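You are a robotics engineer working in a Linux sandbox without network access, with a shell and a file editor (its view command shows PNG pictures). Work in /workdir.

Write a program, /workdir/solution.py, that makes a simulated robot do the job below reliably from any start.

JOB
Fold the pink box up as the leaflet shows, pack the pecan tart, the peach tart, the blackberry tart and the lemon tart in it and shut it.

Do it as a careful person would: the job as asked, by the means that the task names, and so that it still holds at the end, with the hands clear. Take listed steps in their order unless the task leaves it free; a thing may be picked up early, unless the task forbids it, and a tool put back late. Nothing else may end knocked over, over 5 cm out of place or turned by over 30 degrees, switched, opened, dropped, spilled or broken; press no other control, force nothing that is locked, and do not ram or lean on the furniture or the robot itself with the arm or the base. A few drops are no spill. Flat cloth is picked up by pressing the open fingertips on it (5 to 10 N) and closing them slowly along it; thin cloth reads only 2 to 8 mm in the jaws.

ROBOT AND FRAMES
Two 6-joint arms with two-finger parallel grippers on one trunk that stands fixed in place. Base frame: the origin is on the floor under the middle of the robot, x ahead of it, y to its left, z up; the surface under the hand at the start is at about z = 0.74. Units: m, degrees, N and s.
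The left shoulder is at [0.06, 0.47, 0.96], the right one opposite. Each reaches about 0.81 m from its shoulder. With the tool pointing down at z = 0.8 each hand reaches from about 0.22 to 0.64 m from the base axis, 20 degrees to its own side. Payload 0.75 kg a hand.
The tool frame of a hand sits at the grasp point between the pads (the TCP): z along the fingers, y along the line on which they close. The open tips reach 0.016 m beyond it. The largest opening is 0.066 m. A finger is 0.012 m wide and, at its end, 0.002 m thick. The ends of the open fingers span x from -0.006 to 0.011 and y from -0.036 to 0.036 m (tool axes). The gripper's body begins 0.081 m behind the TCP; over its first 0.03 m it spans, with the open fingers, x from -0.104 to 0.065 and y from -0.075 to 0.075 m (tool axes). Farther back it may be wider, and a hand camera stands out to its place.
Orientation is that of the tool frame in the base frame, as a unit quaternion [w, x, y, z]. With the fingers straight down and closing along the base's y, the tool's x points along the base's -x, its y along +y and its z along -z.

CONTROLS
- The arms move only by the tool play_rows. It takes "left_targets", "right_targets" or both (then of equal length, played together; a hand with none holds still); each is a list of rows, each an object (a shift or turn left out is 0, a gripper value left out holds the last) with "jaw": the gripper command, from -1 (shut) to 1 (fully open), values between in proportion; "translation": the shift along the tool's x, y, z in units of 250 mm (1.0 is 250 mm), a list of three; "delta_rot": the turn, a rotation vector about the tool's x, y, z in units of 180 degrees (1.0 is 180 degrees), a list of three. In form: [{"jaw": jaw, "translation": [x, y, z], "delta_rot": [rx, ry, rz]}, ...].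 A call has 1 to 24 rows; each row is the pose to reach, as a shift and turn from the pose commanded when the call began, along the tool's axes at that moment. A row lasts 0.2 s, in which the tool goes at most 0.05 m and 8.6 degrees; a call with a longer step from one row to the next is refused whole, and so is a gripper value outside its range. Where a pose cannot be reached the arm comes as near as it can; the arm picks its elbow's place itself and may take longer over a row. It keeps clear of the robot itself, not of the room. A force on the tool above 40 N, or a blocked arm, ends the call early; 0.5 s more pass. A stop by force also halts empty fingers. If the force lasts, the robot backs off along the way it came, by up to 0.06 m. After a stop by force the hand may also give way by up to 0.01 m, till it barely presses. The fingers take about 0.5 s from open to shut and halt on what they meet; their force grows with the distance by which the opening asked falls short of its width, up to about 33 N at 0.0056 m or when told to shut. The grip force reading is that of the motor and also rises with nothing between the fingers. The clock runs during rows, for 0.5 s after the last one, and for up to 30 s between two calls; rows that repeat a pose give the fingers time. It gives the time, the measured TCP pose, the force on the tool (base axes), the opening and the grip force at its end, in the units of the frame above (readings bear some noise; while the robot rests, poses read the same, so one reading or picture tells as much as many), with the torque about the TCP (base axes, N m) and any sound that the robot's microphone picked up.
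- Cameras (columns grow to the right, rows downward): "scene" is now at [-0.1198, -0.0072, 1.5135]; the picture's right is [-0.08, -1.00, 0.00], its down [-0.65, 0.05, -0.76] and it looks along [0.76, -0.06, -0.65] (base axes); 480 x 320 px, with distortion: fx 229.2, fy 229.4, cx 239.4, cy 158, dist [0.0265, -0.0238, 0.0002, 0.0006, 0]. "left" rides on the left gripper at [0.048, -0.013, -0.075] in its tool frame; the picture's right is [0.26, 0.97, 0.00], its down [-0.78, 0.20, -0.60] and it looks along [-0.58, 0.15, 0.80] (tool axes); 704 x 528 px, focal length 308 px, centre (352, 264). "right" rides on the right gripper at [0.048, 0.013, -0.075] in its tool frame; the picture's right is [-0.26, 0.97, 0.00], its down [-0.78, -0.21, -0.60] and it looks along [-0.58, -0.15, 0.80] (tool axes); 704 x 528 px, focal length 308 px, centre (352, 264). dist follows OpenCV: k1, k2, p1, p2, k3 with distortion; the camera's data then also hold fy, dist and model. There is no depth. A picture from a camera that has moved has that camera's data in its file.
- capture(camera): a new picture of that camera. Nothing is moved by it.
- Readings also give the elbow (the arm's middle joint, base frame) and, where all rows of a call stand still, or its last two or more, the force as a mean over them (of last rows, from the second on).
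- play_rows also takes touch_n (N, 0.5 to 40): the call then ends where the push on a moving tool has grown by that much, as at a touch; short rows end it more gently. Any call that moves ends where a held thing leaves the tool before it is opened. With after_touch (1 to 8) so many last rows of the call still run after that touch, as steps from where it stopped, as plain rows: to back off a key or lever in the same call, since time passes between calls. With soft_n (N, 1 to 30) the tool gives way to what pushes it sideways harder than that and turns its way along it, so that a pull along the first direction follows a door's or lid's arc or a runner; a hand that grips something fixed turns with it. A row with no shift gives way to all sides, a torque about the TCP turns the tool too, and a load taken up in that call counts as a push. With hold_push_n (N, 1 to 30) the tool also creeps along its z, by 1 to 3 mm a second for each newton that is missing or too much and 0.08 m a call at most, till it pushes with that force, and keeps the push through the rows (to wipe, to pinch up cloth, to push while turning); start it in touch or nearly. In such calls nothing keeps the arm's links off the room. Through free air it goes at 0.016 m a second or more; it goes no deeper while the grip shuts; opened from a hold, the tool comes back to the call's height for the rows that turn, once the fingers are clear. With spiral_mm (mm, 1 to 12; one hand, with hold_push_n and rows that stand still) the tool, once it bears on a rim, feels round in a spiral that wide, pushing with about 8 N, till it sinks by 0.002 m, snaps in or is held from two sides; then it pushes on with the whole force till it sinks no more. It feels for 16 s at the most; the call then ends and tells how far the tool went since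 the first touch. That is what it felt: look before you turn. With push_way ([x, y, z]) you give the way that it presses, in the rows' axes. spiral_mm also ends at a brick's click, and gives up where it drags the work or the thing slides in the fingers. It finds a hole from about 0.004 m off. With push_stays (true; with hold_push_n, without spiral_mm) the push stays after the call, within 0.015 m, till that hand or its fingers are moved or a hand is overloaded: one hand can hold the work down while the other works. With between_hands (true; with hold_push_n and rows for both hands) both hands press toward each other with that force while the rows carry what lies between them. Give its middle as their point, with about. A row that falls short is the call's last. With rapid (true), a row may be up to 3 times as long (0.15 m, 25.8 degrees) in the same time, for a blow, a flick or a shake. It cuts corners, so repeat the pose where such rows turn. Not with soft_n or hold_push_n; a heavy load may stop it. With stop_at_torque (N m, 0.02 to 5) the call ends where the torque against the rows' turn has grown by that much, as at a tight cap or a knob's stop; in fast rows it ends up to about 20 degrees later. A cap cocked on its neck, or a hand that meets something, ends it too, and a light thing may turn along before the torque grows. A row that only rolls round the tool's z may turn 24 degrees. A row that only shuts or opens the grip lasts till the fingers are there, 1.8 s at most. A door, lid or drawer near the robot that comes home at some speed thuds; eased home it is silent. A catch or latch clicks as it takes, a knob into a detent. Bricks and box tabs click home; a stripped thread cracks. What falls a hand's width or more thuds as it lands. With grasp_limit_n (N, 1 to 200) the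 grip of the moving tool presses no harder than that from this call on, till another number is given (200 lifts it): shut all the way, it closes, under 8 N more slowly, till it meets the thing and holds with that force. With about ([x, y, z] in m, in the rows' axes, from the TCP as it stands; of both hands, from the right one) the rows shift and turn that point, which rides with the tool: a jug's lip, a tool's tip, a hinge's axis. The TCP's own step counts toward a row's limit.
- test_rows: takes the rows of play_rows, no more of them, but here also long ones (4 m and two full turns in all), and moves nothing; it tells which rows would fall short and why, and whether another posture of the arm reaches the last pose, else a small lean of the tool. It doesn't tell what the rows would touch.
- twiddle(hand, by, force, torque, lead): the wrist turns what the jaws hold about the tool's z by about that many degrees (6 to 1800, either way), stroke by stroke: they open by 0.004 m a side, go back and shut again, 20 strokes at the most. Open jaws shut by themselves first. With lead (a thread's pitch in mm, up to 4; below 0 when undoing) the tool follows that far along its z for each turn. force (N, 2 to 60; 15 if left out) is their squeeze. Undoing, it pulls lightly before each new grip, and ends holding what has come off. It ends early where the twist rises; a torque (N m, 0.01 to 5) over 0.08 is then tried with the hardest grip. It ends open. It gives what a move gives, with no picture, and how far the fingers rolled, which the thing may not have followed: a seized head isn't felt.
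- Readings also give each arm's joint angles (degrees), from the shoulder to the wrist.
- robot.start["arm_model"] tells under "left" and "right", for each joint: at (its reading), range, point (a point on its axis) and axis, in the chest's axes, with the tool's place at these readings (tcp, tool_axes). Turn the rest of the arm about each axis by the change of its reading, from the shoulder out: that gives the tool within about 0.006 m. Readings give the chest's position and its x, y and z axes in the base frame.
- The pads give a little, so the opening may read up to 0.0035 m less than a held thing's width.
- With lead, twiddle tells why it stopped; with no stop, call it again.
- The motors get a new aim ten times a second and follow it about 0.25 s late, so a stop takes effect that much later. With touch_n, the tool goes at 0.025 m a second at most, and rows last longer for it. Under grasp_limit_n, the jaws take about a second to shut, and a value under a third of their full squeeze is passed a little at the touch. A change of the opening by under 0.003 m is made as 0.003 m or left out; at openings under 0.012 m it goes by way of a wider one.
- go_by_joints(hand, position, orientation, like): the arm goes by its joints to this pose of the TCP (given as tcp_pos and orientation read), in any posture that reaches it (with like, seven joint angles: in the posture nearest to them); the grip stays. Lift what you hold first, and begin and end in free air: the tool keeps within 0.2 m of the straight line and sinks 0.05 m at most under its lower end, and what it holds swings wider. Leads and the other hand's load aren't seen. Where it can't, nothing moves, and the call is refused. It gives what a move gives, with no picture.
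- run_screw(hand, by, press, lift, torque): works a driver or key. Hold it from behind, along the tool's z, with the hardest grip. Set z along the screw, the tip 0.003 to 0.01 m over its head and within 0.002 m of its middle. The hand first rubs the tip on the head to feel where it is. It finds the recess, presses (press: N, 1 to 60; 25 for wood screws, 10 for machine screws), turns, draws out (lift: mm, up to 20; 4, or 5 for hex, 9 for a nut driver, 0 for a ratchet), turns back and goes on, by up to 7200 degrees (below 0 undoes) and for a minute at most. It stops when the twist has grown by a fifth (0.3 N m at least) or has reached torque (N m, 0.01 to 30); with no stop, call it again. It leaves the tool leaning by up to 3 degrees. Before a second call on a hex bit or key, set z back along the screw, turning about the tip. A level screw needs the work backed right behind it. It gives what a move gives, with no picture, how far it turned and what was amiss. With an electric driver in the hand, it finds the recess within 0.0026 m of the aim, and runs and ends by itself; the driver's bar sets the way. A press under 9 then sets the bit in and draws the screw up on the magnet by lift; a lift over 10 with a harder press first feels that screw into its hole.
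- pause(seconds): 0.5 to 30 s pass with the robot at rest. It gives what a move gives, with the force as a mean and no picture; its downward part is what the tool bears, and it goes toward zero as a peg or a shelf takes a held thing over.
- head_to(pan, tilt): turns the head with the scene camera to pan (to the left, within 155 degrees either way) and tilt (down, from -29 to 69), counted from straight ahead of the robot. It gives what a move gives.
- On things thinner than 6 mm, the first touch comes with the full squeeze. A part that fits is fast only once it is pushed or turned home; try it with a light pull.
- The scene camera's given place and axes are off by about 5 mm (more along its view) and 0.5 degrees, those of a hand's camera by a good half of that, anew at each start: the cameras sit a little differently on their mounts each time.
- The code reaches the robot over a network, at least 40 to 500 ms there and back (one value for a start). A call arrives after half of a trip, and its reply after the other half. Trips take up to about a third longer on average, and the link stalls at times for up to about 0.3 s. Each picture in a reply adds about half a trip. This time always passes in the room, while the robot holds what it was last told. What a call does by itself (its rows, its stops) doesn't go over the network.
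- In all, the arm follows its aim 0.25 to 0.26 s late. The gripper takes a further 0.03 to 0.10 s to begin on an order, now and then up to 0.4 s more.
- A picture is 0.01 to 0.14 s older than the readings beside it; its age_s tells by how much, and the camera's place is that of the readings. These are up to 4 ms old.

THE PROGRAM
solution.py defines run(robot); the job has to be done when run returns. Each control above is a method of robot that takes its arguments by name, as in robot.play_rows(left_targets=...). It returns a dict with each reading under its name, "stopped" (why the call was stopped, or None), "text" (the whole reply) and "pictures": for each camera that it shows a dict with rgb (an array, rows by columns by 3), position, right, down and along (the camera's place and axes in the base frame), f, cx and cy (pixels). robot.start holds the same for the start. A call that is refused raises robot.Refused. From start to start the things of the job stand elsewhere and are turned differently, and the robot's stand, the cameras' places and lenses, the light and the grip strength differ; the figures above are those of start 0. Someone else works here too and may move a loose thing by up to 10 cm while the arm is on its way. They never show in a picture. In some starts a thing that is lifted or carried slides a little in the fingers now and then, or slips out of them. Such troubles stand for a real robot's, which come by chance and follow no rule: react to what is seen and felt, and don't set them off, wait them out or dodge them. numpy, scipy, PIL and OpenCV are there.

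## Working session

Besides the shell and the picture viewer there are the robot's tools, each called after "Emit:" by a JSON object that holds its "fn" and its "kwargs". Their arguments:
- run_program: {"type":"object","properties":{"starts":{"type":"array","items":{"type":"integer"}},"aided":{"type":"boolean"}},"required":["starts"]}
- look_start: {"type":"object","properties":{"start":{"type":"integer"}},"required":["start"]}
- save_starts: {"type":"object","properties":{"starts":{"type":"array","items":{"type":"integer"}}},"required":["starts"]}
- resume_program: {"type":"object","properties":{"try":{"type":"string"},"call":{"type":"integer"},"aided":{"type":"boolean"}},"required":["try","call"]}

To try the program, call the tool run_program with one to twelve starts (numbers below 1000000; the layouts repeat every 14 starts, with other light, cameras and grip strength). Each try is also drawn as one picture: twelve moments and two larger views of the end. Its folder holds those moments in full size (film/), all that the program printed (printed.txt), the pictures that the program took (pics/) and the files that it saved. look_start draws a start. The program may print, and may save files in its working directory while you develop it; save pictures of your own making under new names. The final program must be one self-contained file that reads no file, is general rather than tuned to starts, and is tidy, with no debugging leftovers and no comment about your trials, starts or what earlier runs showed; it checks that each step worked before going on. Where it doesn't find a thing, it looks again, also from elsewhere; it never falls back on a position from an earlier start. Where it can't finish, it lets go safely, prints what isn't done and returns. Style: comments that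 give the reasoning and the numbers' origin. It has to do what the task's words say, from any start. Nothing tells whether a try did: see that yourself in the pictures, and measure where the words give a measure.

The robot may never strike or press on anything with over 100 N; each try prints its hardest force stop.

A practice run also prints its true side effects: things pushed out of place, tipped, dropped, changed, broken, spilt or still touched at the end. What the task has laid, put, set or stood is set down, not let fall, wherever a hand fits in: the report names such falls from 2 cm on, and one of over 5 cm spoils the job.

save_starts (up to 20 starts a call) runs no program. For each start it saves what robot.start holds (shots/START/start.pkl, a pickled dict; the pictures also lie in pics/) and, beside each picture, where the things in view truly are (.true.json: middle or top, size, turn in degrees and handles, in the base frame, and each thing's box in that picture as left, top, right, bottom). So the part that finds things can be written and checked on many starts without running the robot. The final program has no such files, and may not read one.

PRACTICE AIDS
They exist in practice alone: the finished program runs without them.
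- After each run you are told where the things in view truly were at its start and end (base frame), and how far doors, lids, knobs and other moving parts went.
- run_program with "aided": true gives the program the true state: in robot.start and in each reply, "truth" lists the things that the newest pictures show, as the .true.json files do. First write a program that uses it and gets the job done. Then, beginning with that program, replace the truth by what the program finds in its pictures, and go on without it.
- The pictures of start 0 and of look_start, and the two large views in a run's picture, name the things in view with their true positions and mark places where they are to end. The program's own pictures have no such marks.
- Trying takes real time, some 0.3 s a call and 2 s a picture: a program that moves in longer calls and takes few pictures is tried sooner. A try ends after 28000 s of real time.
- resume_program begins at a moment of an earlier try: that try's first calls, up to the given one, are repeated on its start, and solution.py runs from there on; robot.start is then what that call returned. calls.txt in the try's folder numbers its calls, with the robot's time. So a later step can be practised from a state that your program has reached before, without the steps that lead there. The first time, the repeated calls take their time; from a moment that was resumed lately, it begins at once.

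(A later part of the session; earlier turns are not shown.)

```bash
cd /workdir; ls; wc -l *.py
```

```text
L.py
__pycache__
cal.pkl
dbg
dbgv.py
dev1.py
dev2.py
e1.py
e2.py
kin0.py
klib.py
lib0.py
mk.sh
mont.py
old
p1_core.py
p3_box.py
p4_vis.py
p5_eyes.py
p6_steps.py
pics
rect.py
runs
shots
solution.py
start0
t1.py
t2.py
t3.py
t4.py
vis0.py
     1 L.py
    19 dbgv.py
   108 dev1.py
    63 dev2.py
     9 e1.py
    13 e2.py
    27 kin0.py
    69 klib.py
    44 lib0.py
    14 mont.py
   373 p1_core.py
    84 p3_box.py
   275 p4_vis.py
   129 p5_eyes.py
   140 p6_steps.py
    24 rect.py
  1092 solution.py
     8 t1.py
     8 t2.py
    33 t3.py
    15 t4.py
    93 vis0.py
  2641 total
```

```bash
cd /workdir; ls runs | tail -8; ls runs/028_start8 | head -50; cut -c1-220 runs/028_start8/log.txt | head -70
```

```text
023_start8
024_start8
025_start8
026_start8
027_start27
027_start3
027_start8
028_start8
calls.txt
ck_wing.pkl
film
film.png
log.txt
pics
printed.txt
solution.py
v015.pkl
v015_left.png
v016.pkl
v016_left.png
v017.pkl
v017_left.png
v018.pkl
v018_left.png
v019.pkl
v019_left.png
v020.pkl
v020_left.png
v021.pkl
v021_left.png
v022.pkl
v022_left.png
v023.pkl
v023_left.png
LOOK15 (479.9 56.2 1.9) S-=71 W-=-3 sup 78/80 sd 1.5 1.3 0.3 1.9 | true (482.0 53.0 2.0) 
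#107 down L e[1.  0.3 0.4] F[ 0  0 15] w65.5 (482.0 53.0 2.0) S-=70
#108 pinch L e[-4.4 -0.7 -0.3] F[-10   4  23] w58.1 (480.0 52.0 2.0) S-=70
#112 t41 f53 w56 L e[-2.7 -0.2 -6.3] F[ 2 -1 -4] w0.0 (471.0 61.0 5.0) S-=70
LOOK16 (469.6 64.9 4.6) S-=71 sup 118/122 sd 1.4 1.4 0.3 1.5 | true (472.0 61.0 5.0) 
LOOK17 (470.8 64.7 4.7) S-=71 sup 63/63 sd 1.9 1.3 0.3 2.2 | true (472.0 61.0 5.0) 
#121 down L e[0.2 0.4 0.3] F[ 0  0 18] w65.1 (472.0 61.0 5.0) S-=70
#122 pinch L e[-2.5  0.2 -0.2] F[-6  4 17] w55.8 (471.0 61.0 5.0) S-=70 W-=1
#126 t41 f56 w55 L e[-0.9  1.6 -4.9] F[-2  2 -1] w0.0 (465.0 65.0 6.0) S-=70
LOOK18 (465.1 68.3 6.3) S-=71 sup 76/77 sd 2.0 1.3 0.3 2.1 | true (465.0 65.0 6.0) 
#133 down L e[ 1.5 -1.3  0.2] F[-3  2 14] w65.9 (465.0 65.0 6.0) S-=70
#134 pinch L e[-2.4 -1.  -0.3] F[-6  3 17] w58.9 (464.0 65.0 6.0) S-=70
#138 t41 f57 w55 L e[-2.5 -0.2 -4.8] F[-2  0 -3] w0.0 (458.0 68.0 8.0) S-=70
LOOK19 (458.8 71.9 8.4) S-=71 sup 76/77 sd 2.1 1.3 0.4 2.1 | true (459.0 68.0 8.0) 
#145 down L e[ 1.2 -2.4  0.2] F[ 0  2 14] w65.5 (459.0 68.0 8.0) S-=70
#146 pinch L e[-2.6 -2.4 -0.4] F[-6  2 18] w57.7 (458.0 68.0 8.0) S-=69
#150 t41 f57 w55 L e[-1.9  0.7 -3.9] F[ 0  0 -4] w0.0 (452.0 72.0 10.0) S-=69
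LOOK20 (453.1 75.5 9.5) S-=71 sup 71/72 sd 2.0 1.3 0.3 2.2 | true (453.0 72.0 9.0) 
#157 down L e[-1.  -0.1  0.4] F[ 0  2 18] w65.5 (453.0 72.0 9.0) S-=69
#158 pinch L e[-2.9 -0.4 -0.1] F[-5  3 19] w56.2 (453.0 72.0 10.0) S-=69
#162 t41 f57 w55 L e[-3.   0.6 -4.1] F[-2  0 -3] w0.0 (447.0 75.0 11.0) S-=69
LOOK21 (445.6 79.3 11.0) S-=71 sup 75/76 sd 2.1 1.4 0.4 2.1 | true (447.0 75.0 11.0) 
#169 down L e[ 0.5 -0.5  0.2] F[-3  2 15] w65.9 (447.0 75.0 11.0) S-=69
#170 pinch L e[-2.8 -0.4 -0.2] F[-2 -1 16] w56.2 (446.0 75.0 11.0) S-=69
#174 t41 f57 w55 L e[-3.4  0.7 -2.6] F[-2  1 -2] w0.0 (439.0 79.0 13.0) S-=69
LOOK22 (439.7 82.5 12.9) S-=71 sup 74/74 sd 2.1 1.4 0.4 2.2 | true (440.0 79.0 13.0) 
#181 down L e[ 2.1 -0.9  0.2] F[-2  1 11] w65.5 (440.0 79.0 13.0) S-=69
#182 pinch L e[-2.2 -1.3 -0.1] F[-3  0 11] w57.3 (439.0 79.0 13.0) S-=69
#186 t41 f57 w55 L e[-2.1 -0.4 -3.3] F[-1  2 -2] w0.0 (435.0 81.0 14.0) S-=69
LOOK23 (434.6 84.7 14.1) S-=71 sup 72/72 sd 2.0 1.4 0.3 2.0 | true (435.0 81.0 14.0) 
#193 down L e[-1.2  1.3 -0.1] F[ 0  0 26] w65.9 (435.0 81.0 14.0) S-=69
#194 pinch L e[-4.   1.1 -0.3] F[-9  3 19] w56.9 (434.0 81.0 14.0) S-=69
#198 t41 f56 w55 L e[-2.7  0.4 -3.6] F[-1  0 -4] w0.0 (430.0 82.0 16.0) S-=69 W-=3
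CK wing call 199 t 365.3
```

```bash
cd /workdir; cat p1_core.py
```

```text
import copy
from contextlib import suppress

import cv2
import numpy as np
from scipy.ndimage import map_coordinates
from scipy.optimize import least_squares
from scipy.spatial.transform import Rotation

MM = 0.001
TABLE = 0.74
X, Y, Z = np.eye(3)


class Trouble(Exception):
    """A step did not come off; the caller looks again and retries or gives up."""


class Stopped(Trouble):
    """The robot ended a move early: too much force, or the held thing left the fingers."""


# ---------------------------------------------------------------- geometry

def vec(*values):
    return np.array(values, float)


def unit(v):
    return v / np.linalg.norm(v)


def sin(degrees):
    return np.sin(np.radians(degrees))


def cos(degrees):
    return np.cos(np.radians(degrees))


def rot(rotvec):
    return cv2.Rodrigues(np.array(rotvec, float))[0]


def turn(axis, degrees):
    return rot(axis * np.radians(degrees))


def rotvec(R):
    return Rotation.from_matrix(R).as_rotvec()


def wrap(degrees):
    return (degrees + 180) % 360 - 180


def hand_axes(fingers, closing):
    """Tool orientation from the way the fingers point and the line on which they close."""
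    z = unit(fingers)
    y = unit(closing - z * (closing @ z))
    return np.stack([np.cross(y, z), y, z], 1)


# ---------------------------------------------------------------- the arm

# Link lengths are those of robot.start["arm_model"].
UPPER_ARM = vec(0.06, 0, 0.3)
FOREARM = 0.3
WRIST_TO_TCP = 0.1997
JOINTS = [0, 1, 3, 4, 5, 6]                    # the third of the seven readings is a dummy
Q_LOW = np.radians([-175, -104, 2, -175, -105, -175])
Q_HIGH = np.radians([175, 70, 178, 175, 126, 175])
# The joints are springs with dry friction, measured by coming to postures from both sides:
# each stops short of its command by BAND (rad, more under load) and hangs by SAG per N m of
# the links' weight. STIFFNESS (N m/rad) turns a wanted push into an overshoot of the command.
BAND = np.radians([0.16, 0.2, 0.38, 0.16, 0.19, 0.15])
BAND_PER_LOAD = np.radians([0, 0.082, 0, 0, 0, 0])
SAG = np.radians([0, 0.145, 0.135, 0.5, 0.3, 0])
STIFFNESS = vec(66, 280, 280, 20, 60, 20)
OPENING = 0.066
TIP = vec(0.0034, 0, 0.0167)                   # midway between the fingertips, from the TCP
TIP_HALF = 0.005                               # half the width of a fingertip


def hand_points(width):
    """Corner points of the hand, from the tip: fingers first, then rail, cameras and wrist."""
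    half = width / 2
    fingers = [(x * (TIP_HALF + 0.3 * h), y * (half + t), -h)
               for h in (0, 0.02, 0.045, 0.07) for t in (0.07 * h, 0.002 + 0.36 * h)
               for x in (-1, 1) for y in (-1, 1)]
    blocks = [((-28, 22), 75, (-98, -132)), ((-107, -63), 22, (-112, -172)),
              ((42, 62), 24, (-87, -107)), ((-35, 35), 40, (-150, -240))]
    body = [(x * MM, s * y * MM, z * MM) for xs, y, zs in blocks for x in xs for s in (-1, 0, 1) for z in zs]
    return np.array(fingers), np.array(body)


HAND_BODY = hand_points(OPENING)[1]


def _about_y(a):
    return np.array([[np.cos(a), 0, np.sin(a)], [0, 1, 0], [-np.sin(a), 0, np.cos(a)]])


def _about_z(a):
    return np.array([[np.cos(a), -np.sin(a), 0], [np.sin(a), np.cos(a), 0], [0, 0, 1]])


class Arm:
    """Kinematics of one arm and what it was last told. Poses are those of the fingertips."""

    def __init__(self, name):
        self.name = name
        self.sign = -1.0 if name == "left" else 1.0
        self.shoulder = vec(0.06, -0.47 * self.sign, 0.96)
        self.zero = np.zeros(6)                # true joint angles less their readings
        self.trim = np.zeros(6)                # what settling has added to the command
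        self.way = np.zeros(6)                 # -1 or 1: the way each joint last went
        self.q = None                          # true joint angles aimed at
        self.sent = None                       # TCP pose last commanded
        self.width = OPENING
        self.push = np.zeros(3)

    def chain(self, q):
        """Tip position, orientation, and each joint's axis and a point on it."""
        waist = _about_z(self.sign * q[0])
        upper = waist @ _about_y(q[1])
        fore = upper @ _about_y(q[2])
        rolled = fore @ _about_z(self.sign * q[3])
        R = rolled @ _about_y(q[4]) @ _about_z(self.sign * q[5])
        elbow = self.shoulder + upper @ UPPER_ARM
        wrist = elbow + fore[:, 2] * FOREARM
        axes = [self.sign * Z, waist[:, 1], waist[:, 1], self.sign * fore[:, 2], rolled[:, 1],
                self.sign * R[:, 2]]
        points = [self.shoulder, self.shoulder, elbow, wrist, wrist, wrist]
        return wrist + R @ (TIP + WRIST_TO_TCP * Z), R, np.array(axes), np.array(points)

    def fk(self, q):
        return self.chain(q)[:2]

    def place_wrist(self, wrist):
        """The first three joint angles, elbow up; None when out of reach."""
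        w = wrist - self.shoulder
        upper = np.linalg.norm(UPPER_ARM)
        c = (w @ w - upper ** 2 - FOREARM ** 2) / (2 * upper * FOREARM)
        if c > 0.9999:
            return None
        bend, crook = np.arccos(c), np.arctan2(UPPER_ARM[0], UPPER_ARM[2])
        pitch = (np.arctan2(np.hypot(w[0], w[1]), w[2]) - crook
                 - np.arctan2(FOREARM * np.sin(bend), upper + FOREARM * np.cos(bend)))
        return vec(self.sign * np.arctan2(w[1], w[0]), pitch, bend + crook)

    def ik(self, p, R):
        """Joint angles with the wrist bent downward; None when out of reach."""
        q = self.place_wrist(p - R @ (TIP + WRIST_TO_TCP * Z))
        if q is None:
            return None
        M = (_about_z(self.sign * q[0]) @ _about_y(q[1] + q[2])).T @ R
        return np.r_[q, self.sign * np.arctan2(M[1, 2], M[0, 2]), np.arccos(np.clip(M[2, 2], -1, 1)),
                     self.sign * np.arctan2(M[2, 1], -M[2, 0])]

    def pose(self):
        return self.fk(self.q)

    def command(self, q, push):
        """The TCP pose to ask for so that the arm comes to rest at q, pushing with push."""
        self.way = np.clip(self.way + (q - self.q) / np.radians(0.1), -1, 1)
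        self.q, self.push = q, push
        p, R, axes, points = self.chain(q)
        links = ((0.8, points[1:3].mean(0), 2), (0.75, points[2:4].mean(0), 3), (0.9, points[3] + 0.09 * R[:, 2], 6))
        load = sum(-9.81 * mass * np.cross(axes, centre - points)[:, 2] * (np.arange(6) < joints)
                   for mass, centre, joints in links)
        lead = (self.way * (BAND + BAND_PER_LOAD * abs(load)) - SAG * load + self.trim
                + np.cross(axes, p - points) @ push / STIFFNESS)
        p, R = self.fk(q - self.zero + lead)
        return p - R @ TIP, R

    def outline(self, q):
        """Points that stand for the hand and the forearm in checks of clearance."""
        p, R, _, points = self.chain(q)
        return np.vstack([p + HAND_BODY @ R.T, p, p - 0.05 * R[:, 2], np.linspace(points[2], points[3], 5)])


class Way:
    """A waypoint: tip position, orientation, jaw opening and push; None keeps the last value."""

    def __init__(self, p=None, R=None, width=None, push=None):
        self.p, self.R, self.width, self.push = p, R, width, push


class Rig:
    """Moves the arms. All poses are true ones in the base frame."""

    def __init__(self, robot):
        self.robot = robot
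        self.reply = robot.start
        self.left, self.right = self.arms = Arm("left"), Arm("right")
        self.far_limit = lambda points: 0.60 - points[:, 0]
        for arm in self.arms:
            self.resync(arm)

    def read_tcp(self, arm):
        w, x, y, z = self.reply[arm.name + "_orientation"]
        return np.array(self.reply[arm.name + "_tcp_pos"]), Rotation.from_quat([x, y, z, w]).as_matrix()

    def read_joints(self, arm):
        """From the pose, which is given more finely than the joint angles are."""
        p, R = self.read_tcp(arm)
        q = arm.ik(p + R @ TIP, R)
        return np.radians(self.reply[arm.name + "_joint angles"])[JOINTS] if q is None else q

    def where(self, arm):
        return arm.fk(self.read_joints(arm) + arm.zero)

    def gap(self, arm):
        return self.reply[arm.name + "_width"]

    def resync(self, arm):
        """After a stop the robot takes the measured pose as the commanded one."""
        arm.q = self.read_joints(arm) + arm.zero
        arm.sent = self.read_tcp(arm)
        arm.push = np.zeros(3)

    def anchor(self, arm):
        """Rows are relative, so fix the commanded pose by an absolute move where the arm stands."""
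        p, R = arm.command(arm.q, np.zeros(3))
        x, y, z, w = Rotation.from_matrix(R).as_quat()
        like = np.insert(np.degrees(arm.q - arm.zero), 2, 0)
        self.reply = self.robot.go_by_joints(hand=arm.name, position=list(p), orientation=[w, x, y, z],
                                             like=list(like))
        arm.sent = p, R

    # -- planning

    def margin(self, arm, poses, other=None):
        """The least room that the poses leave, in degrees at the joints and in mm round the hand."""
        worst, last = np.inf, None
        for p, R in poses:
            q = arm.ik(p, R)
            if q is None or (last is not None and abs(q - last)[[3, 5]].max() > 2.5):
                return -np.inf
            last = q
            read = q - arm.zero
            points = arm.outline(q)
            # The robot's own plate ends at x = 0.18 and its top is at z = 0.83.
            plate = np.maximum(points[:, 0] - 0.19, points[:, 2] - 0.86)
            room = min(plate.min(), self.far_limit(points).min(), points[:len(HAND_BODY), 2].min() - TABLE)
            if other is not None:
                room = min(room, np.linalg.norm(points[:, None] - other[None], axis=2).min() - 0.05)
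            # A shoulder degree is worth about three of the others; a wrist under 15 degrees is near singular.
            worst = min(worst, room / MM, np.degrees(min((read - Q_LOW).min(), 3 * (Q_HIGH - read)[1],
                                                         (Q_HIGH - read).min(), read[4] - 0.2, read[2] - 0.45)))
        return worst

    def choose(self, options, other=None, enough=12):
        """Of (cost, arm, poses, result) options the cheapest with room enough, else the roomiest."""
        best, best_score = None, -np.inf
        for cost, arm, poses, result in sorted(options, key=lambda option: option[0]):
            if enough - cost <= best_score:
                break
            room = self.margin(arm, poses, other)
            if room > 0 and min(room, enough) - cost > best_score:
                best, best_score = result, min(room, enough) - cost
        if best is None:
            raise Trouble("no way to reach the work")
        return best

    # -- moving

    def steps(self, arm, ways, step, turn_step):
        """The waypoints cut into rows of (joint angles, opening, push)."""
        p0, R0 = arm.pose()
        width0, push0, rows = arm.width, arm.push, []
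        for way in ways:
            p, R, width, push = (old if new is None else new for old, new in
                                 zip((p0, R0, width0, push0), (way.p, way.R, way.width, way.push)))
            spin = rotvec(R0.T @ R)
            count = 1 + int(max(np.linalg.norm(p - p0) / step, np.degrees(np.linalg.norm(spin)) / turn_step,
                                np.linalg.norm(push - push0) / 6) - 1e-6)
            for f in np.arange(1, count + 1) / count:
                q = arm.ik(p0 + f * (p - p0), R0 @ rot(f * spin))
                if q is None:
                    raise Trouble("a move leads out of reach")
                rows.append((q, width0 + f * (width - width0) if width * width0 else width,
                             push0 + f * (push - push0)))
            p0, R0, width0, push0 = p, R, width, push
        return rows

    @staticmethod
    def split(tracks):
        """Cuts rows that would step farther than a row may (0.05 m, 8.6 degrees)."""
        last = {arm: arm.sent for arm in tracks}
        result = {arm: [] for arm in tracks}
        for row in zip(*tracks.values()):
            moves = [(arm, p - last[arm][0], rotvec(last[arm][1].T @ R), width)
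                     for arm, (p, R, width) in zip(tracks, row)]
            count = 1 + int(max(max(np.linalg.norm(shift) / 0.047, np.linalg.norm(spin) / 0.143)
                                for _, shift, spin, _ in moves))
            for arm, shift, spin, width in moves:
                p0, R0 = last[arm]
                result[arm] += [(p0 + f * shift, R0 @ rot(f * spin), width)
                                for f in np.arange(1, count + 1) / count]
                last[arm] = result[arm][-1][:2]
        return result

    def play(self, plans, **options):
        """Plays rows of (joint angles, opening, push) for one arm or both."""
        count = max(len(rows) for rows in plans.values())
        tracks = {}
        for arm, rows in plans.items():
            tracks[arm] = [(*arm.command(q, push), width)
                           for q, width, push in rows + rows[-1:] * (count - len(rows))]
            arm.width = rows[-1][1]
        tracks = self.split(tracks)
        for first in range(0, max(len(track) for track in tracks.values()), 24):
            targets = {}
            for arm, track in tracks.items():
                p0, R0 = arm.sent
                part = track[first:first + 24]
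                targets[arm.name + "_targets"] = [
                    {"translation": list(R0.T @ (p - p0) / 0.25), "delta_rot": list(rotvec(R0.T @ R) / np.pi),
                     "jaw": float(2 * width / OPENING - 1)} for p, R, width in part]
                arm.sent = part[-1][:2]
            self.reply = self.robot.play_rows(**targets, **options)
            if self.reply["stopped"]:
                for arm in plans:
                    self.resync(arm)
                raise Stopped("the arm was stopped: %s" % self.reply["stopped"])

    def move(self, arm, *ways, step=0.02, turn_step=5, **options):
        self.play({arm: self.steps(arm, ways, step, turn_step)}, **options)

    def travel(self, arm, p, R, width=None, height=0.075):
        """To a pose in free air, with the wrist on a line and no part of the hand under height."""
        goal = arm.ik(p, R)
        if goal is None:
            raise Trouble("a pose is out of reach")
        ends = [arm.chain(q)[3][3] for q in (arm.q, goal)]
        lowest = [arm.outline(q)[:, 2].min() for q in (arm.q, goal)]
        path = []
        for f in np.linspace(0, 1, 121):
            wrist = ends[0] + f * (ends[1] - ends[0])
            hand = arm.q[3:] + f * (goal[3:] - arm.q[3:])
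            q = np.r_[arm.place_wrist(wrist), hand]
            floor = min(TABLE + height, lowest[0] + f, lowest[1] + 1 - f)
            raised = arm.place_wrist(wrist + max(0, floor - arm.outline(q)[:, 2].min()) * Z)
            path.append(q if raised is None else np.r_[raised, hand])
        poses = [arm.fk(q) for q in path]
        length = np.r_[0, np.cumsum([max(np.linalg.norm(b[0] - a[0]) / 0.03,
                                         np.linalg.norm(rotvec(a[1].T @ b[1])) / 0.095, 1e-6)
                                     for a, b in zip(poses, poses[1:])])]
        marks = np.linspace(0, length[-1], int(length[-1]) + 2)[1:]
        path = np.array(path)
        width = arm.width if width is None else width
        arm.trim = np.zeros(6)
        self.play({arm: [(vec(*(np.interp(m, length, column) for column in path.T)), width, np.zeros(3))
                         for m in marks]})

    def settle(self, arm, tolerance=0.0015):
        """Works off what friction has left of the last move."""
        for _ in range(2):
            if np.linalg.norm(self.where(arm)[0] - arm.pose()[0]) < tolerance:
                return
            miss = np.clip(arm.q - arm.zero - self.read_joints(arm), -0.01, 0.01)
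            off = abs(miss) > np.radians(0.08)
            arm.trim = arm.trim + 0.7 * miss * off
            arm.way = np.where(off, np.sign(miss), arm.way)
            self.move(arm, Way(), Way())

    def park(self, arm):
        """High over its own side of the table, out of the other arm's and the scene camera's way."""
        p = vec(0.33, -0.44 * arm.sign, 0.98)
        if np.linalg.norm(arm.pose()[0] - p) > 0.01:
            self.travel(arm, p, hand_axes(-Z, Y), OPENING, height=0.12)
```

```bash
cd /workdir; cat p3_box.py p6_steps.py dev2.py dbgv.py e1.py mk.sh
```

```text
# ---------------------------------------------------------------- the box

CARD = 0.003
WALL = 0.0512                                  # from a wall's crease to its top edge
# The blank, in mm, as measured from above. The origin is the middle of the floor and y runs
# toward the lid. Each panel: parent, and its outline, which starts with the crease and runs
# counterclockwise. A name that ends in "+" has a mirror image at negative x.
_BLANK = {
    "floor": (None, [(-76.7, -81.5), (76.7, -81.5), (76.7, 81.5), (-76.7, 81.5)]),
    "side+": ("floor", [(76.5, 78.5), (76.5, -78.5), (127.7, -78.5), (127.7, 78.5)]),
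    "front ear+": ("side+", [(125.8, -78.5), (79.7, -78.5), (79.7, -138), (115.5, -138), (125.8, -118)]),
    "back ear+": ("side+", [(79.5, 78.5), (125.8, 78.5), (125.8, 116.5), (115.5, 136.8), (79.5, 136.8)]),
    "front wall": ("floor", [(78, -81.5), (-78, -81.5), (-78, -132.7), (78, -132.7)]),
    "wall top": ("front wall", [(74, -132.7), (-74, -132.7), (-74, -139.3), (74, -139.3)]),
    "inner wall": ("wall top", [(72.7, -139.3), (-72.7, -139.3), (-72.7, -188.2), (-59.5, -188.2),
                                (-59, -191.2), (-26.5, -191.2), (-26, -188.2), (26, -188.2),
                                (26.5, -191.2), (59, -191.2), (59.5, -188.2), (72.7, -188.2)]),
    "back wall": ("floor", [(-76.6, 81.5), (76.6, 81.5), (76.6, 133), (-76.6, 133)]),
    "lid": ("back wall", [(-72.3, 133), (72.3, 133), (72.3, 285.5), (-72.3, 285.5)]),
    "wing+": ("lid", [(71.5, 278.8), (71.5, 138), (80, 140.5), (88, 145), (97.2, 155), (107.3, 170),
                      (115, 185.5), (115, 263)]),
    "flap": ("lid", [(-68, 285.5), (68, 285.5), (55.3, 328.3), (-55.3, 328.3)]),
}
PANELS = {}
for _name, (_parent, _outline) in _BLANK.items():
    _outline = np.array(_outline) * MM
    PANELS[_name] = _parent, _outline
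    if _name.endswith("+"):
        PANELS[_name.replace("+", "-")] = (_parent.replace("+", "-"),
                                           np.roll(_outline[::-1], 2, axis=0) * [-1, 1])
CREASES = [name for name in PANELS if name != "floor"]


class Box:
    """Where the box stands and how far each crease is folded, in degrees."""

    def __init__(self, x, y, yaw):
        self.x, self.y, self.yaw = x, y, yaw
        self.angle = dict.fromkeys(CREASES, 0.0)

    def copy(self, **changes):
        twin = Box(self.x, self.y, self.yaw)
        twin.angle = dict(self.angle)
        twin.__dict__.update(changes)
        return twin

    def folded(self, angles):
        return self.copy(angle={**self.angle, **angles})

    @property
    def axes(self):
        return turn(Z, self.yaw)

    def point(self, x, y, z):
        """A point given from the middle of the floor, with z from the table."""
        return vec(self.x, self.y, TABLE) + self.axes @ vec(x, y, z)

    def frames(self):
        """For each panel (R, t), which take the flat blank's mid-plane to the base frame."""
        frames = {"floor": (self.axes, self.point(0, 0, CARD / 2))}
        for name in CREASES:
            parent, outline = PANELS[name]
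            R, t = frames[parent]
            a, b = np.c_[outline[:2], [0, 0]]
            fold = turn(unit(b - a), self.angle[name])
            frames[name] = R @ fold, t + R @ (a - fold @ a)
        return frames

    def crease(self, name):
        """The crease's middle, and the ways outward, along it and inward-up, with the flap unfolded."""
        parent, outline = PANELS[name]
        R, t = self.frames()[parent]
        a, b = np.c_[outline[:2], [0, 0]]
        along = unit(b - a)
        return t + R @ (a + b) / 2, R @ np.cross(Z, along), R @ along, R[:, 2]


def reach_of(name):
    """How far a flap stands out from its crease."""
    outline = PANELS[name][1]
    along = unit(outline[1] - outline[0])
    return ((outline - outline[0]) @ [-along[1], along[0]]).max()


# ---------------------------------------------------------------- folding

def set_angle(most):
    """Where a crease comes to rest after being bent to most degrees."""
    return max(0.6 * (most - 10), 0)


class Job:
    def __init__(self, robot):
        self.rig = Rig(robot)
        self.eyes = Eyes(self.rig)
        self.left, self.right = self.rig.arms

    @property
    def box(self):
        return self.eyes.box

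    def expect(self, angles):
        self.eyes.box = self.box.folded(angles)

    def other(self, arm):
        return self.right if arm is self.left else self.left

    def plan(self, arms, path, leans=range(-30, 31, 5)):
        """Picks arm, camera side and lean about the closing line for the poses path(twist)."""
        options = []
        for rank, arm in enumerate(arms):
            for flip in (0, 180):
                for lean in leans:
                    twist = turn(Z, flip) @ turn(Y, lean)
                    poses = path(twist)
                    q = arm.ik(*poses[0])
                    if q is not None:
                        cost = 0.2 * abs(lean) + 3 * rank + 0.3 * abs(q[5] - arm.q[5])
                        options.append((cost, arm, poses, (arm, twist)))
        return self.rig.choose(options)

    def pin(self, name, offset):
        """Where the inner fingertip stands so that the outer one clears the flap's edge by 4.5 mm."""
        middle, out, along, _ = self.box.crease(name)
        length = reach_of(name)
        inset = min(OPENING - 0.0045 - length * cos(self.box.angle[name]), 0.8 * length)
        return middle + offset * along + CARD / 2 * Z - inset * out, out, inset

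    @staticmethod
    def rocked(pin, out, twist, tilt, span, lift=0.0):
        """The pose with the inner fingertip on pin, and the outer one raised by rocking over it."""
        R = hand_axes(sin(tilt) * out - cos(tilt) * Z, out) @ twist
        corner = TIP_HALF * abs(R[2, 0])       # a hand that leans stands on a corner of its tip
        return pin + span / 2 * (cos(tilt) * out + sin(tilt) * Z) + (lift + corner) * Z, R

    def straddle(self, arms, name, offset):
        """Brings the open hand over a flap and measures the flap from there."""
        for _ in range(3):
            pin, out, _ = self.pin(name, offset)
            envelope = ((-3, OPENING, 0.07), (-3, OPENING), (20, 0.055), (42, 0.05), (30, 0.02))
            arm, twist = self.plan(arms, lambda t: [self.rocked(pin, out, t, *step) for step in envelope])
            self.rig.park(self.other(arm))
            self.rig.travel(arm, *self.rocked(pin, out, twist, -3, OPENING, 0.075), OPENING)
            self.eyes.glance(arm, [name])
            if np.linalg.norm(self.pin(name, offset)[0] - pin) < 0.025:
                return arm, twist
        raise Trouble("the %s keeps moving away" % name)

    def touch_down(self, arm, pin, out, twist, tilt, press, **options):
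        rig = self.rig
        rig.move(arm, *[Way(*self.rocked(pin, out, twist, tilt, OPENING, lift)) for lift in (0.06, 0.006)],
                 **options)
        rig.settle(arm)
        rig.move(arm, Way(*self.rocked(pin, out, twist, tilt, OPENING)), Way(), Way(push=-press * Z), step=0.003)

    def pinch(self, arm, twist, name, offset):
        """Raises a flap that lies flat, or nearly so.

        The inner fingertip presses the card down beside the crease, and the outer pad squeezes the
        flap's edge and takes it up by friction as the hand rocks over the inner tip.
        """
        rig = self.rig
        pin, out, inset = self.pin(name, offset)
        length, start = reach_of(name), self.box.angle[name]
        rise = length * sin(start)
        # The edge stays at one spot of the pad, which ties the jaws' span and the tilt to the fold.
        track = []
        for fold in np.arange(start, 100, 3.0):
            edge = vec(inset + length * cos(fold), length * sin(fold))
            span = np.sqrt(max(edge @ edge - rise ** 2, 1e-6))
            tilt = np.degrees(np.arctan2(edge[1], edge[0]) - np.arctan2(rise, span))
            if tilt > 42:
                break
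            track.append((tilt, span, fold))
        # At -3 degrees the outer tip is on the table when the inner one is on the 3 mm card.
        self.touch_down(arm, pin, out, twist, -3, 15, grasp_limit_n=8)
        self.note("down", arm)
        with suppress(Stopped):
            rig.move(arm, Way(*self.rocked(pin, out, twist, -3, track[0][1]), 0), *[Way()] * 4)
            # Closing drags the box a little; rock about the tip where it now is.
            pin = pin + out * (out @ (rig.where(arm)[0] - arm.pose()[0]) + 0.0015)
            self.note("pinch", arm)
            for part in np.array_split(np.array(track[1:]), 3):
                # The press helps to shut the tilted jaws, so the motor has to add less.
                rig.move(arm, *[Way(*self.rocked(pin, out, twist, tilt, span)) for tilt, span, _ in part],
                         grasp_limit_n=float(max(4, 8.5 - 6 * sin(part[-1][0]))))
            rig.move(arm, *[Way()] * 12, Way(push=0 * Z))      # a crease takes its set slowly
            self.note("t%d f%d w%d" % (part[-1][0], part[-1][2], part[-1][1] * 1000), arm)
        p, R = rig.where(arm)
        closing = R[:, 1] * np.sign(R[:, 1] @ out)
        # The outer tip goes beyond the flap's edge, so that the flap springs back without moving the box.
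        clear = p + (OPENING - rig.gap(arm)) / 2 * closing + 0.004 * Z + (inset - 0.005) * out
        rig.move(arm, Way(clear, R, OPENING), Way(), Way(), Way(clear - 0.07 * R[:, 2]), grasp_limit_n=200)
        self.expect({name: max(start, set_angle(track[-1][2]))})

    def rake(self, arm, twist, name, offset, most, hold):
        """Bends a raised flap over to most degrees, or as far toward that as the jaws' span allows.

        The inner fingertip pins the card, and the outer one closes toward it over the crease.
        """
        rig = self.rig
        pin, out, inset = self.pin(name, offset)
        length, tilt = reach_of(name), 30
        # The flap's edge must stay 2 mm short of the inner pad.
        pad = -(inset - 0.002) * sin(tilt) + np.sqrt(length ** 2 - ((inset - 0.002) * cos(tilt)) ** 2)
        most = min(most, 180 - np.degrees(np.arcsin((pad * cos(tilt) + CARD) / length)))
        over = min(OPENING, inset / cos(tilt) + 0.003)
        last = (inset * sin(most) + CARD / 2 * (1 + cos(most))) / sin(most - tilt)

        def way(tilt, span, lift=0.0):
            return Way(*self.rocked(pin, out, twist, tilt, span, lift), span)

        self.touch_down(arm, pin, out, twist, 0, 10)
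        rig.move(arm, way(tilt, over), way(tilt, last), step=0.004)
        rig.reply = rig.robot.pause(seconds=hold)
        self.note("most %d inset %d last %.1f" % (most, inset * 1000, last * 1000), arm)
        rig.move(arm, way(tilt, over), way(0, OPENING), Way(push=0 * Z), step=0.005)
        rig.move(arm, way(0, OPENING, 0.07))
        self.expect({name: max(self.box.angle[name], set_angle(most))})

    def note(self, *words):
        pass

_F=open("log.txt","a")
def log(*a): _F.write(" ".join(str(x) for x in a)+"\n"); _F.flush()
JL=False
class Spy:
    def __init__(s,robot): s._r=robot; s.start=robot.start; s.Refused=robot.Refused; s.n=0; s.tb=truth_box(robot.start.get('truth')); s.T={}; s.live=None; s.take(robot.start)
    def take(s,r):
        s.live=r.get('truth'); s.tb=truth_box(s.live,s.tb)
        for t in s.live or []: s.T[t['name']]=t
        if 'text' in r:
            for l in r['text'].split('\n'):
                if l and not l.startswith(('left','right','time','chest','head')) and any(w in l for w in('sound','click','thud','hear')): log('   TEXT',s.n,l[:150])
    def __getattr__(s,k):
        f=getattr(s._r,k)
        def g(**kw):
            s.n+=1; r=f(**kw); s.take(r); return r
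        return g
class DEyes(Eyes):
    count=0
    def snap(s,arm):
        v=Eyes.snap(s,arm); s.count+=1; spy=s.rig.robot
        pickle.dump(dict(rgb=v.rgb,hand=arm.name,t=v.t,R=v.R,focal=v.focal,centre=v.centre,slack=v.slack,exp=s.box.__dict__,truth=spy.tb and spy.tb.__dict__,T=spy.live),open('v%03d.pkl'%s.count,'wb')); return v
    def glance(s,arm,creases=(),**k):
        r=Eyes.glance(s,arm,creases,**k); spy=s.rig.robot
        if r: 
            draw(r[0][-1],s.box,'v%03d_%s.png'%(s.count,arm.name))
            log('LOOK%d'%s.count,show(s.box),'sup %d/%d'%support(r[0],s.box),'sd',' '.join('%.1f'%(v*(1000 if k in('x','y') else 1)) for k,v in r[1].items()),'| true',show(spy.tb.folded({k:0 for k in CREASES if k not in creases})) if spy.tb else '')
        return r
class DJob(Job):
    def __init__(s,robot):
        s.rig=Rig(Spy(robot)); s.eyes=DEyes(s.rig); s.left,s.right=s.rig.arms
    def note(s,tag,arm=None):
        spy=s.rig.robot; o=''
        if arm:
            p,R=s.rig.where(arm); o='%s e%s F%s w%.1f'%(arm.name[0].upper(),np.round(s.box.axes.T@(p-arm.pose()[0])*1000,1),np.round(s.rig.reply[arm.name+'_ft_force']).astype(int),s.rig.gap(arm)*1000)
        if arm and JL: o+=' dq%s way%s'%(np.degrees(s.rig.read_joints(arm)+arm.zero-arm.q).round(2),arm.way.round().astype(int))
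        live=[t['name'] for t in spy.live or []]; tb=spy.tb
        if tb is not None:
            tb=tb.folded({k:0 for k,v in TN.items() if 'pink box '+v not in live}); pb=spy.T.get('pink box',{})
            o+=' '+show(tb)+(' TILT%s z%s'%(pb.get('tilt'),pb['centre'][2]) if pb.get('tilt') else '')
        log('#%d'%spy.n,tag,o)
    def scene(s,tag):
        r=s.rig.robot.capture(camera='scene'); Image.fromarray(r['pictures']['scene']['rgb']).save('c%03d_%s.png'%(s.rig.robot.n,tag))
    def shot(s,arm,tag):
        r=s.rig.robot.capture(camera=arm.name); Image.fromarray(r['pictures'][arm.name]['rgb']).save('c%03d_%s_%s.png'%(s.rig.robot.n,tag,arm.name))
    def ck(s,tag):
        st=dict(n=s.rig.robot.n,count=s.eyes.count,arms=[a.__dict__ for a in s.rig.arms],box=s.box.__dict__,mount=[s.eyes.mount[a] for a in s.rig.arms],slack=[s.eyes.slack[a] for a in s.rig.arms],tb=s.rig.robot.tb and s.rig.robot.tb.__dict__,T=s.rig.robot.T,start=s.start0,extra=getattr(s,'extra',{}))
        pickle.dump(st,open('ck_%s.pkl'%tag,'wb')); log('CK',tag,'call',s.rig.robot.n,'t',s.rig.reply['time'])
def mkbox(d):
    b=Box(0,0,0); b.__dict__.update(d); return b
def begin(robot,ck=None):
    if robot.start['time']<1:
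        j=DJob(robot); j.start0={k:v for k,v in robot.start.items()}; return j,False
    st=pickle.load(open('/workdir/runs/'+ck,'rb'))
    class R0: start=st['start']; Refused=robot.Refused
    j=DJob(R0); j.start0=st['start']; spy=j.rig.robot; spy._r=robot; spy.n=st['n']; spy.T=st['T']; spy.tb=st['tb'] and mkbox(st['tb']); j.eyes.count=st['count']; j.extra=st['extra']
    if 'left_tcp_pos' in robot.start: j.rig.reply=robot.start
    for a,d,m,sl in zip(j.rig.arms,st['arms'],st['mount'],st['slack']): a.__dict__.update(d); j.eyes.mount[a]=m; j.eyes.slack[a]=sl
    j.eyes.box=mkbox(st['box']); return j,True
def run(robot):
    import traceback
    try: main(robot)
    except Exception: log(traceback.format_exc()[-900:])
import pickle, json
from PIL import Image
np.set_printoptions(suppress=True,precision=4,linewidth=160)
TN={'side-':'left side','side+':'right side','front ear-':'left front ear','front ear+':'right front ear','back ear-':'left back ear','back ear+':'right back ear','front wall':'front wall','wall top':'wall top','inner wall':'inner wall','back wall':'back wall','lid':'lid','wing-':'left lid wing','wing+':'right lid wing','flap':'lid flap'}
SHORT={'side-':'S-','side+':'S+','front ear-':'FE-','front ear+':'FE+','back ear-':'BE-','back ear+':'BE+','front wall':'FW','wall top':'WT','inner wall':'IW','back wall':'BW','lid':'LID','wing-':'W-','wing+':'W+','flap':'FL'}
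def truth_box(T,old=None):
    T={t['name']:t for t in T or []}; b=old.copy() if old else None
    if 'pink box' in T:
        t=T['pink box']; n=Box(t['centre'][0],t['centre'][1],t['yaw']); b=n if b is None else n.folded(b.angle)
    if b is None: return None
    for k,v in TN.items():
        if 'pink box '+v in T: b.angle[k]=T['pink box '+v]['now']
    return b
def show(b): return '(%.1f %.1f %.1f) '%(b.x*1000,b.y*1000,b.yaw)+' '.join('%s=%.0f'%(SHORT[k],v) for k,v in b.angle.items() if abs(v)>0.9)
def draw(view,box,path=None,scale=1):
    o=Outline(view,box).search(2); im=cv2.resize(np.ascontiguousarray(view.rgb),None,fx=scale,fy=scale)
    for p,c,w in zip(o.pixels,o.clarity,o.weight): cv2.circle(im,(int((p[0]+.5)*scale),int((p[1]+.5)*scale)),1 if scale==1 else 2,((0,255,0) if w==1 else (0,255,255)) if c>0.5 else (0,0,255),-1)
    if path: Image.fromarray(im).save(path)
    return im
def main(robot):
    j,_=begin(robot,'024_start8/ck_side-.pkl'); rig,eyes=j.rig,j.eyes; L,R=rig.arms
    name='wing-'; seq=[(140,1),(140,20),(160,10),(175,20)]
    for k in range(8):
        arm,tw=j.straddle([L],name,0.015)
        if j.box.angle[name]<42: j.pinch(arm,tw,name,0.015)
        elif seq: j.rake(arm,tw,name,0.015,*seq.pop(0))
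        else: break
    j.ck('wing')
cat p1_core.py p3_box.py p4_vis.py p5_eyes.py p6_steps.py dbgv.py dev2.py $1 > solution.py; python3 -m py_compile solution.py
```

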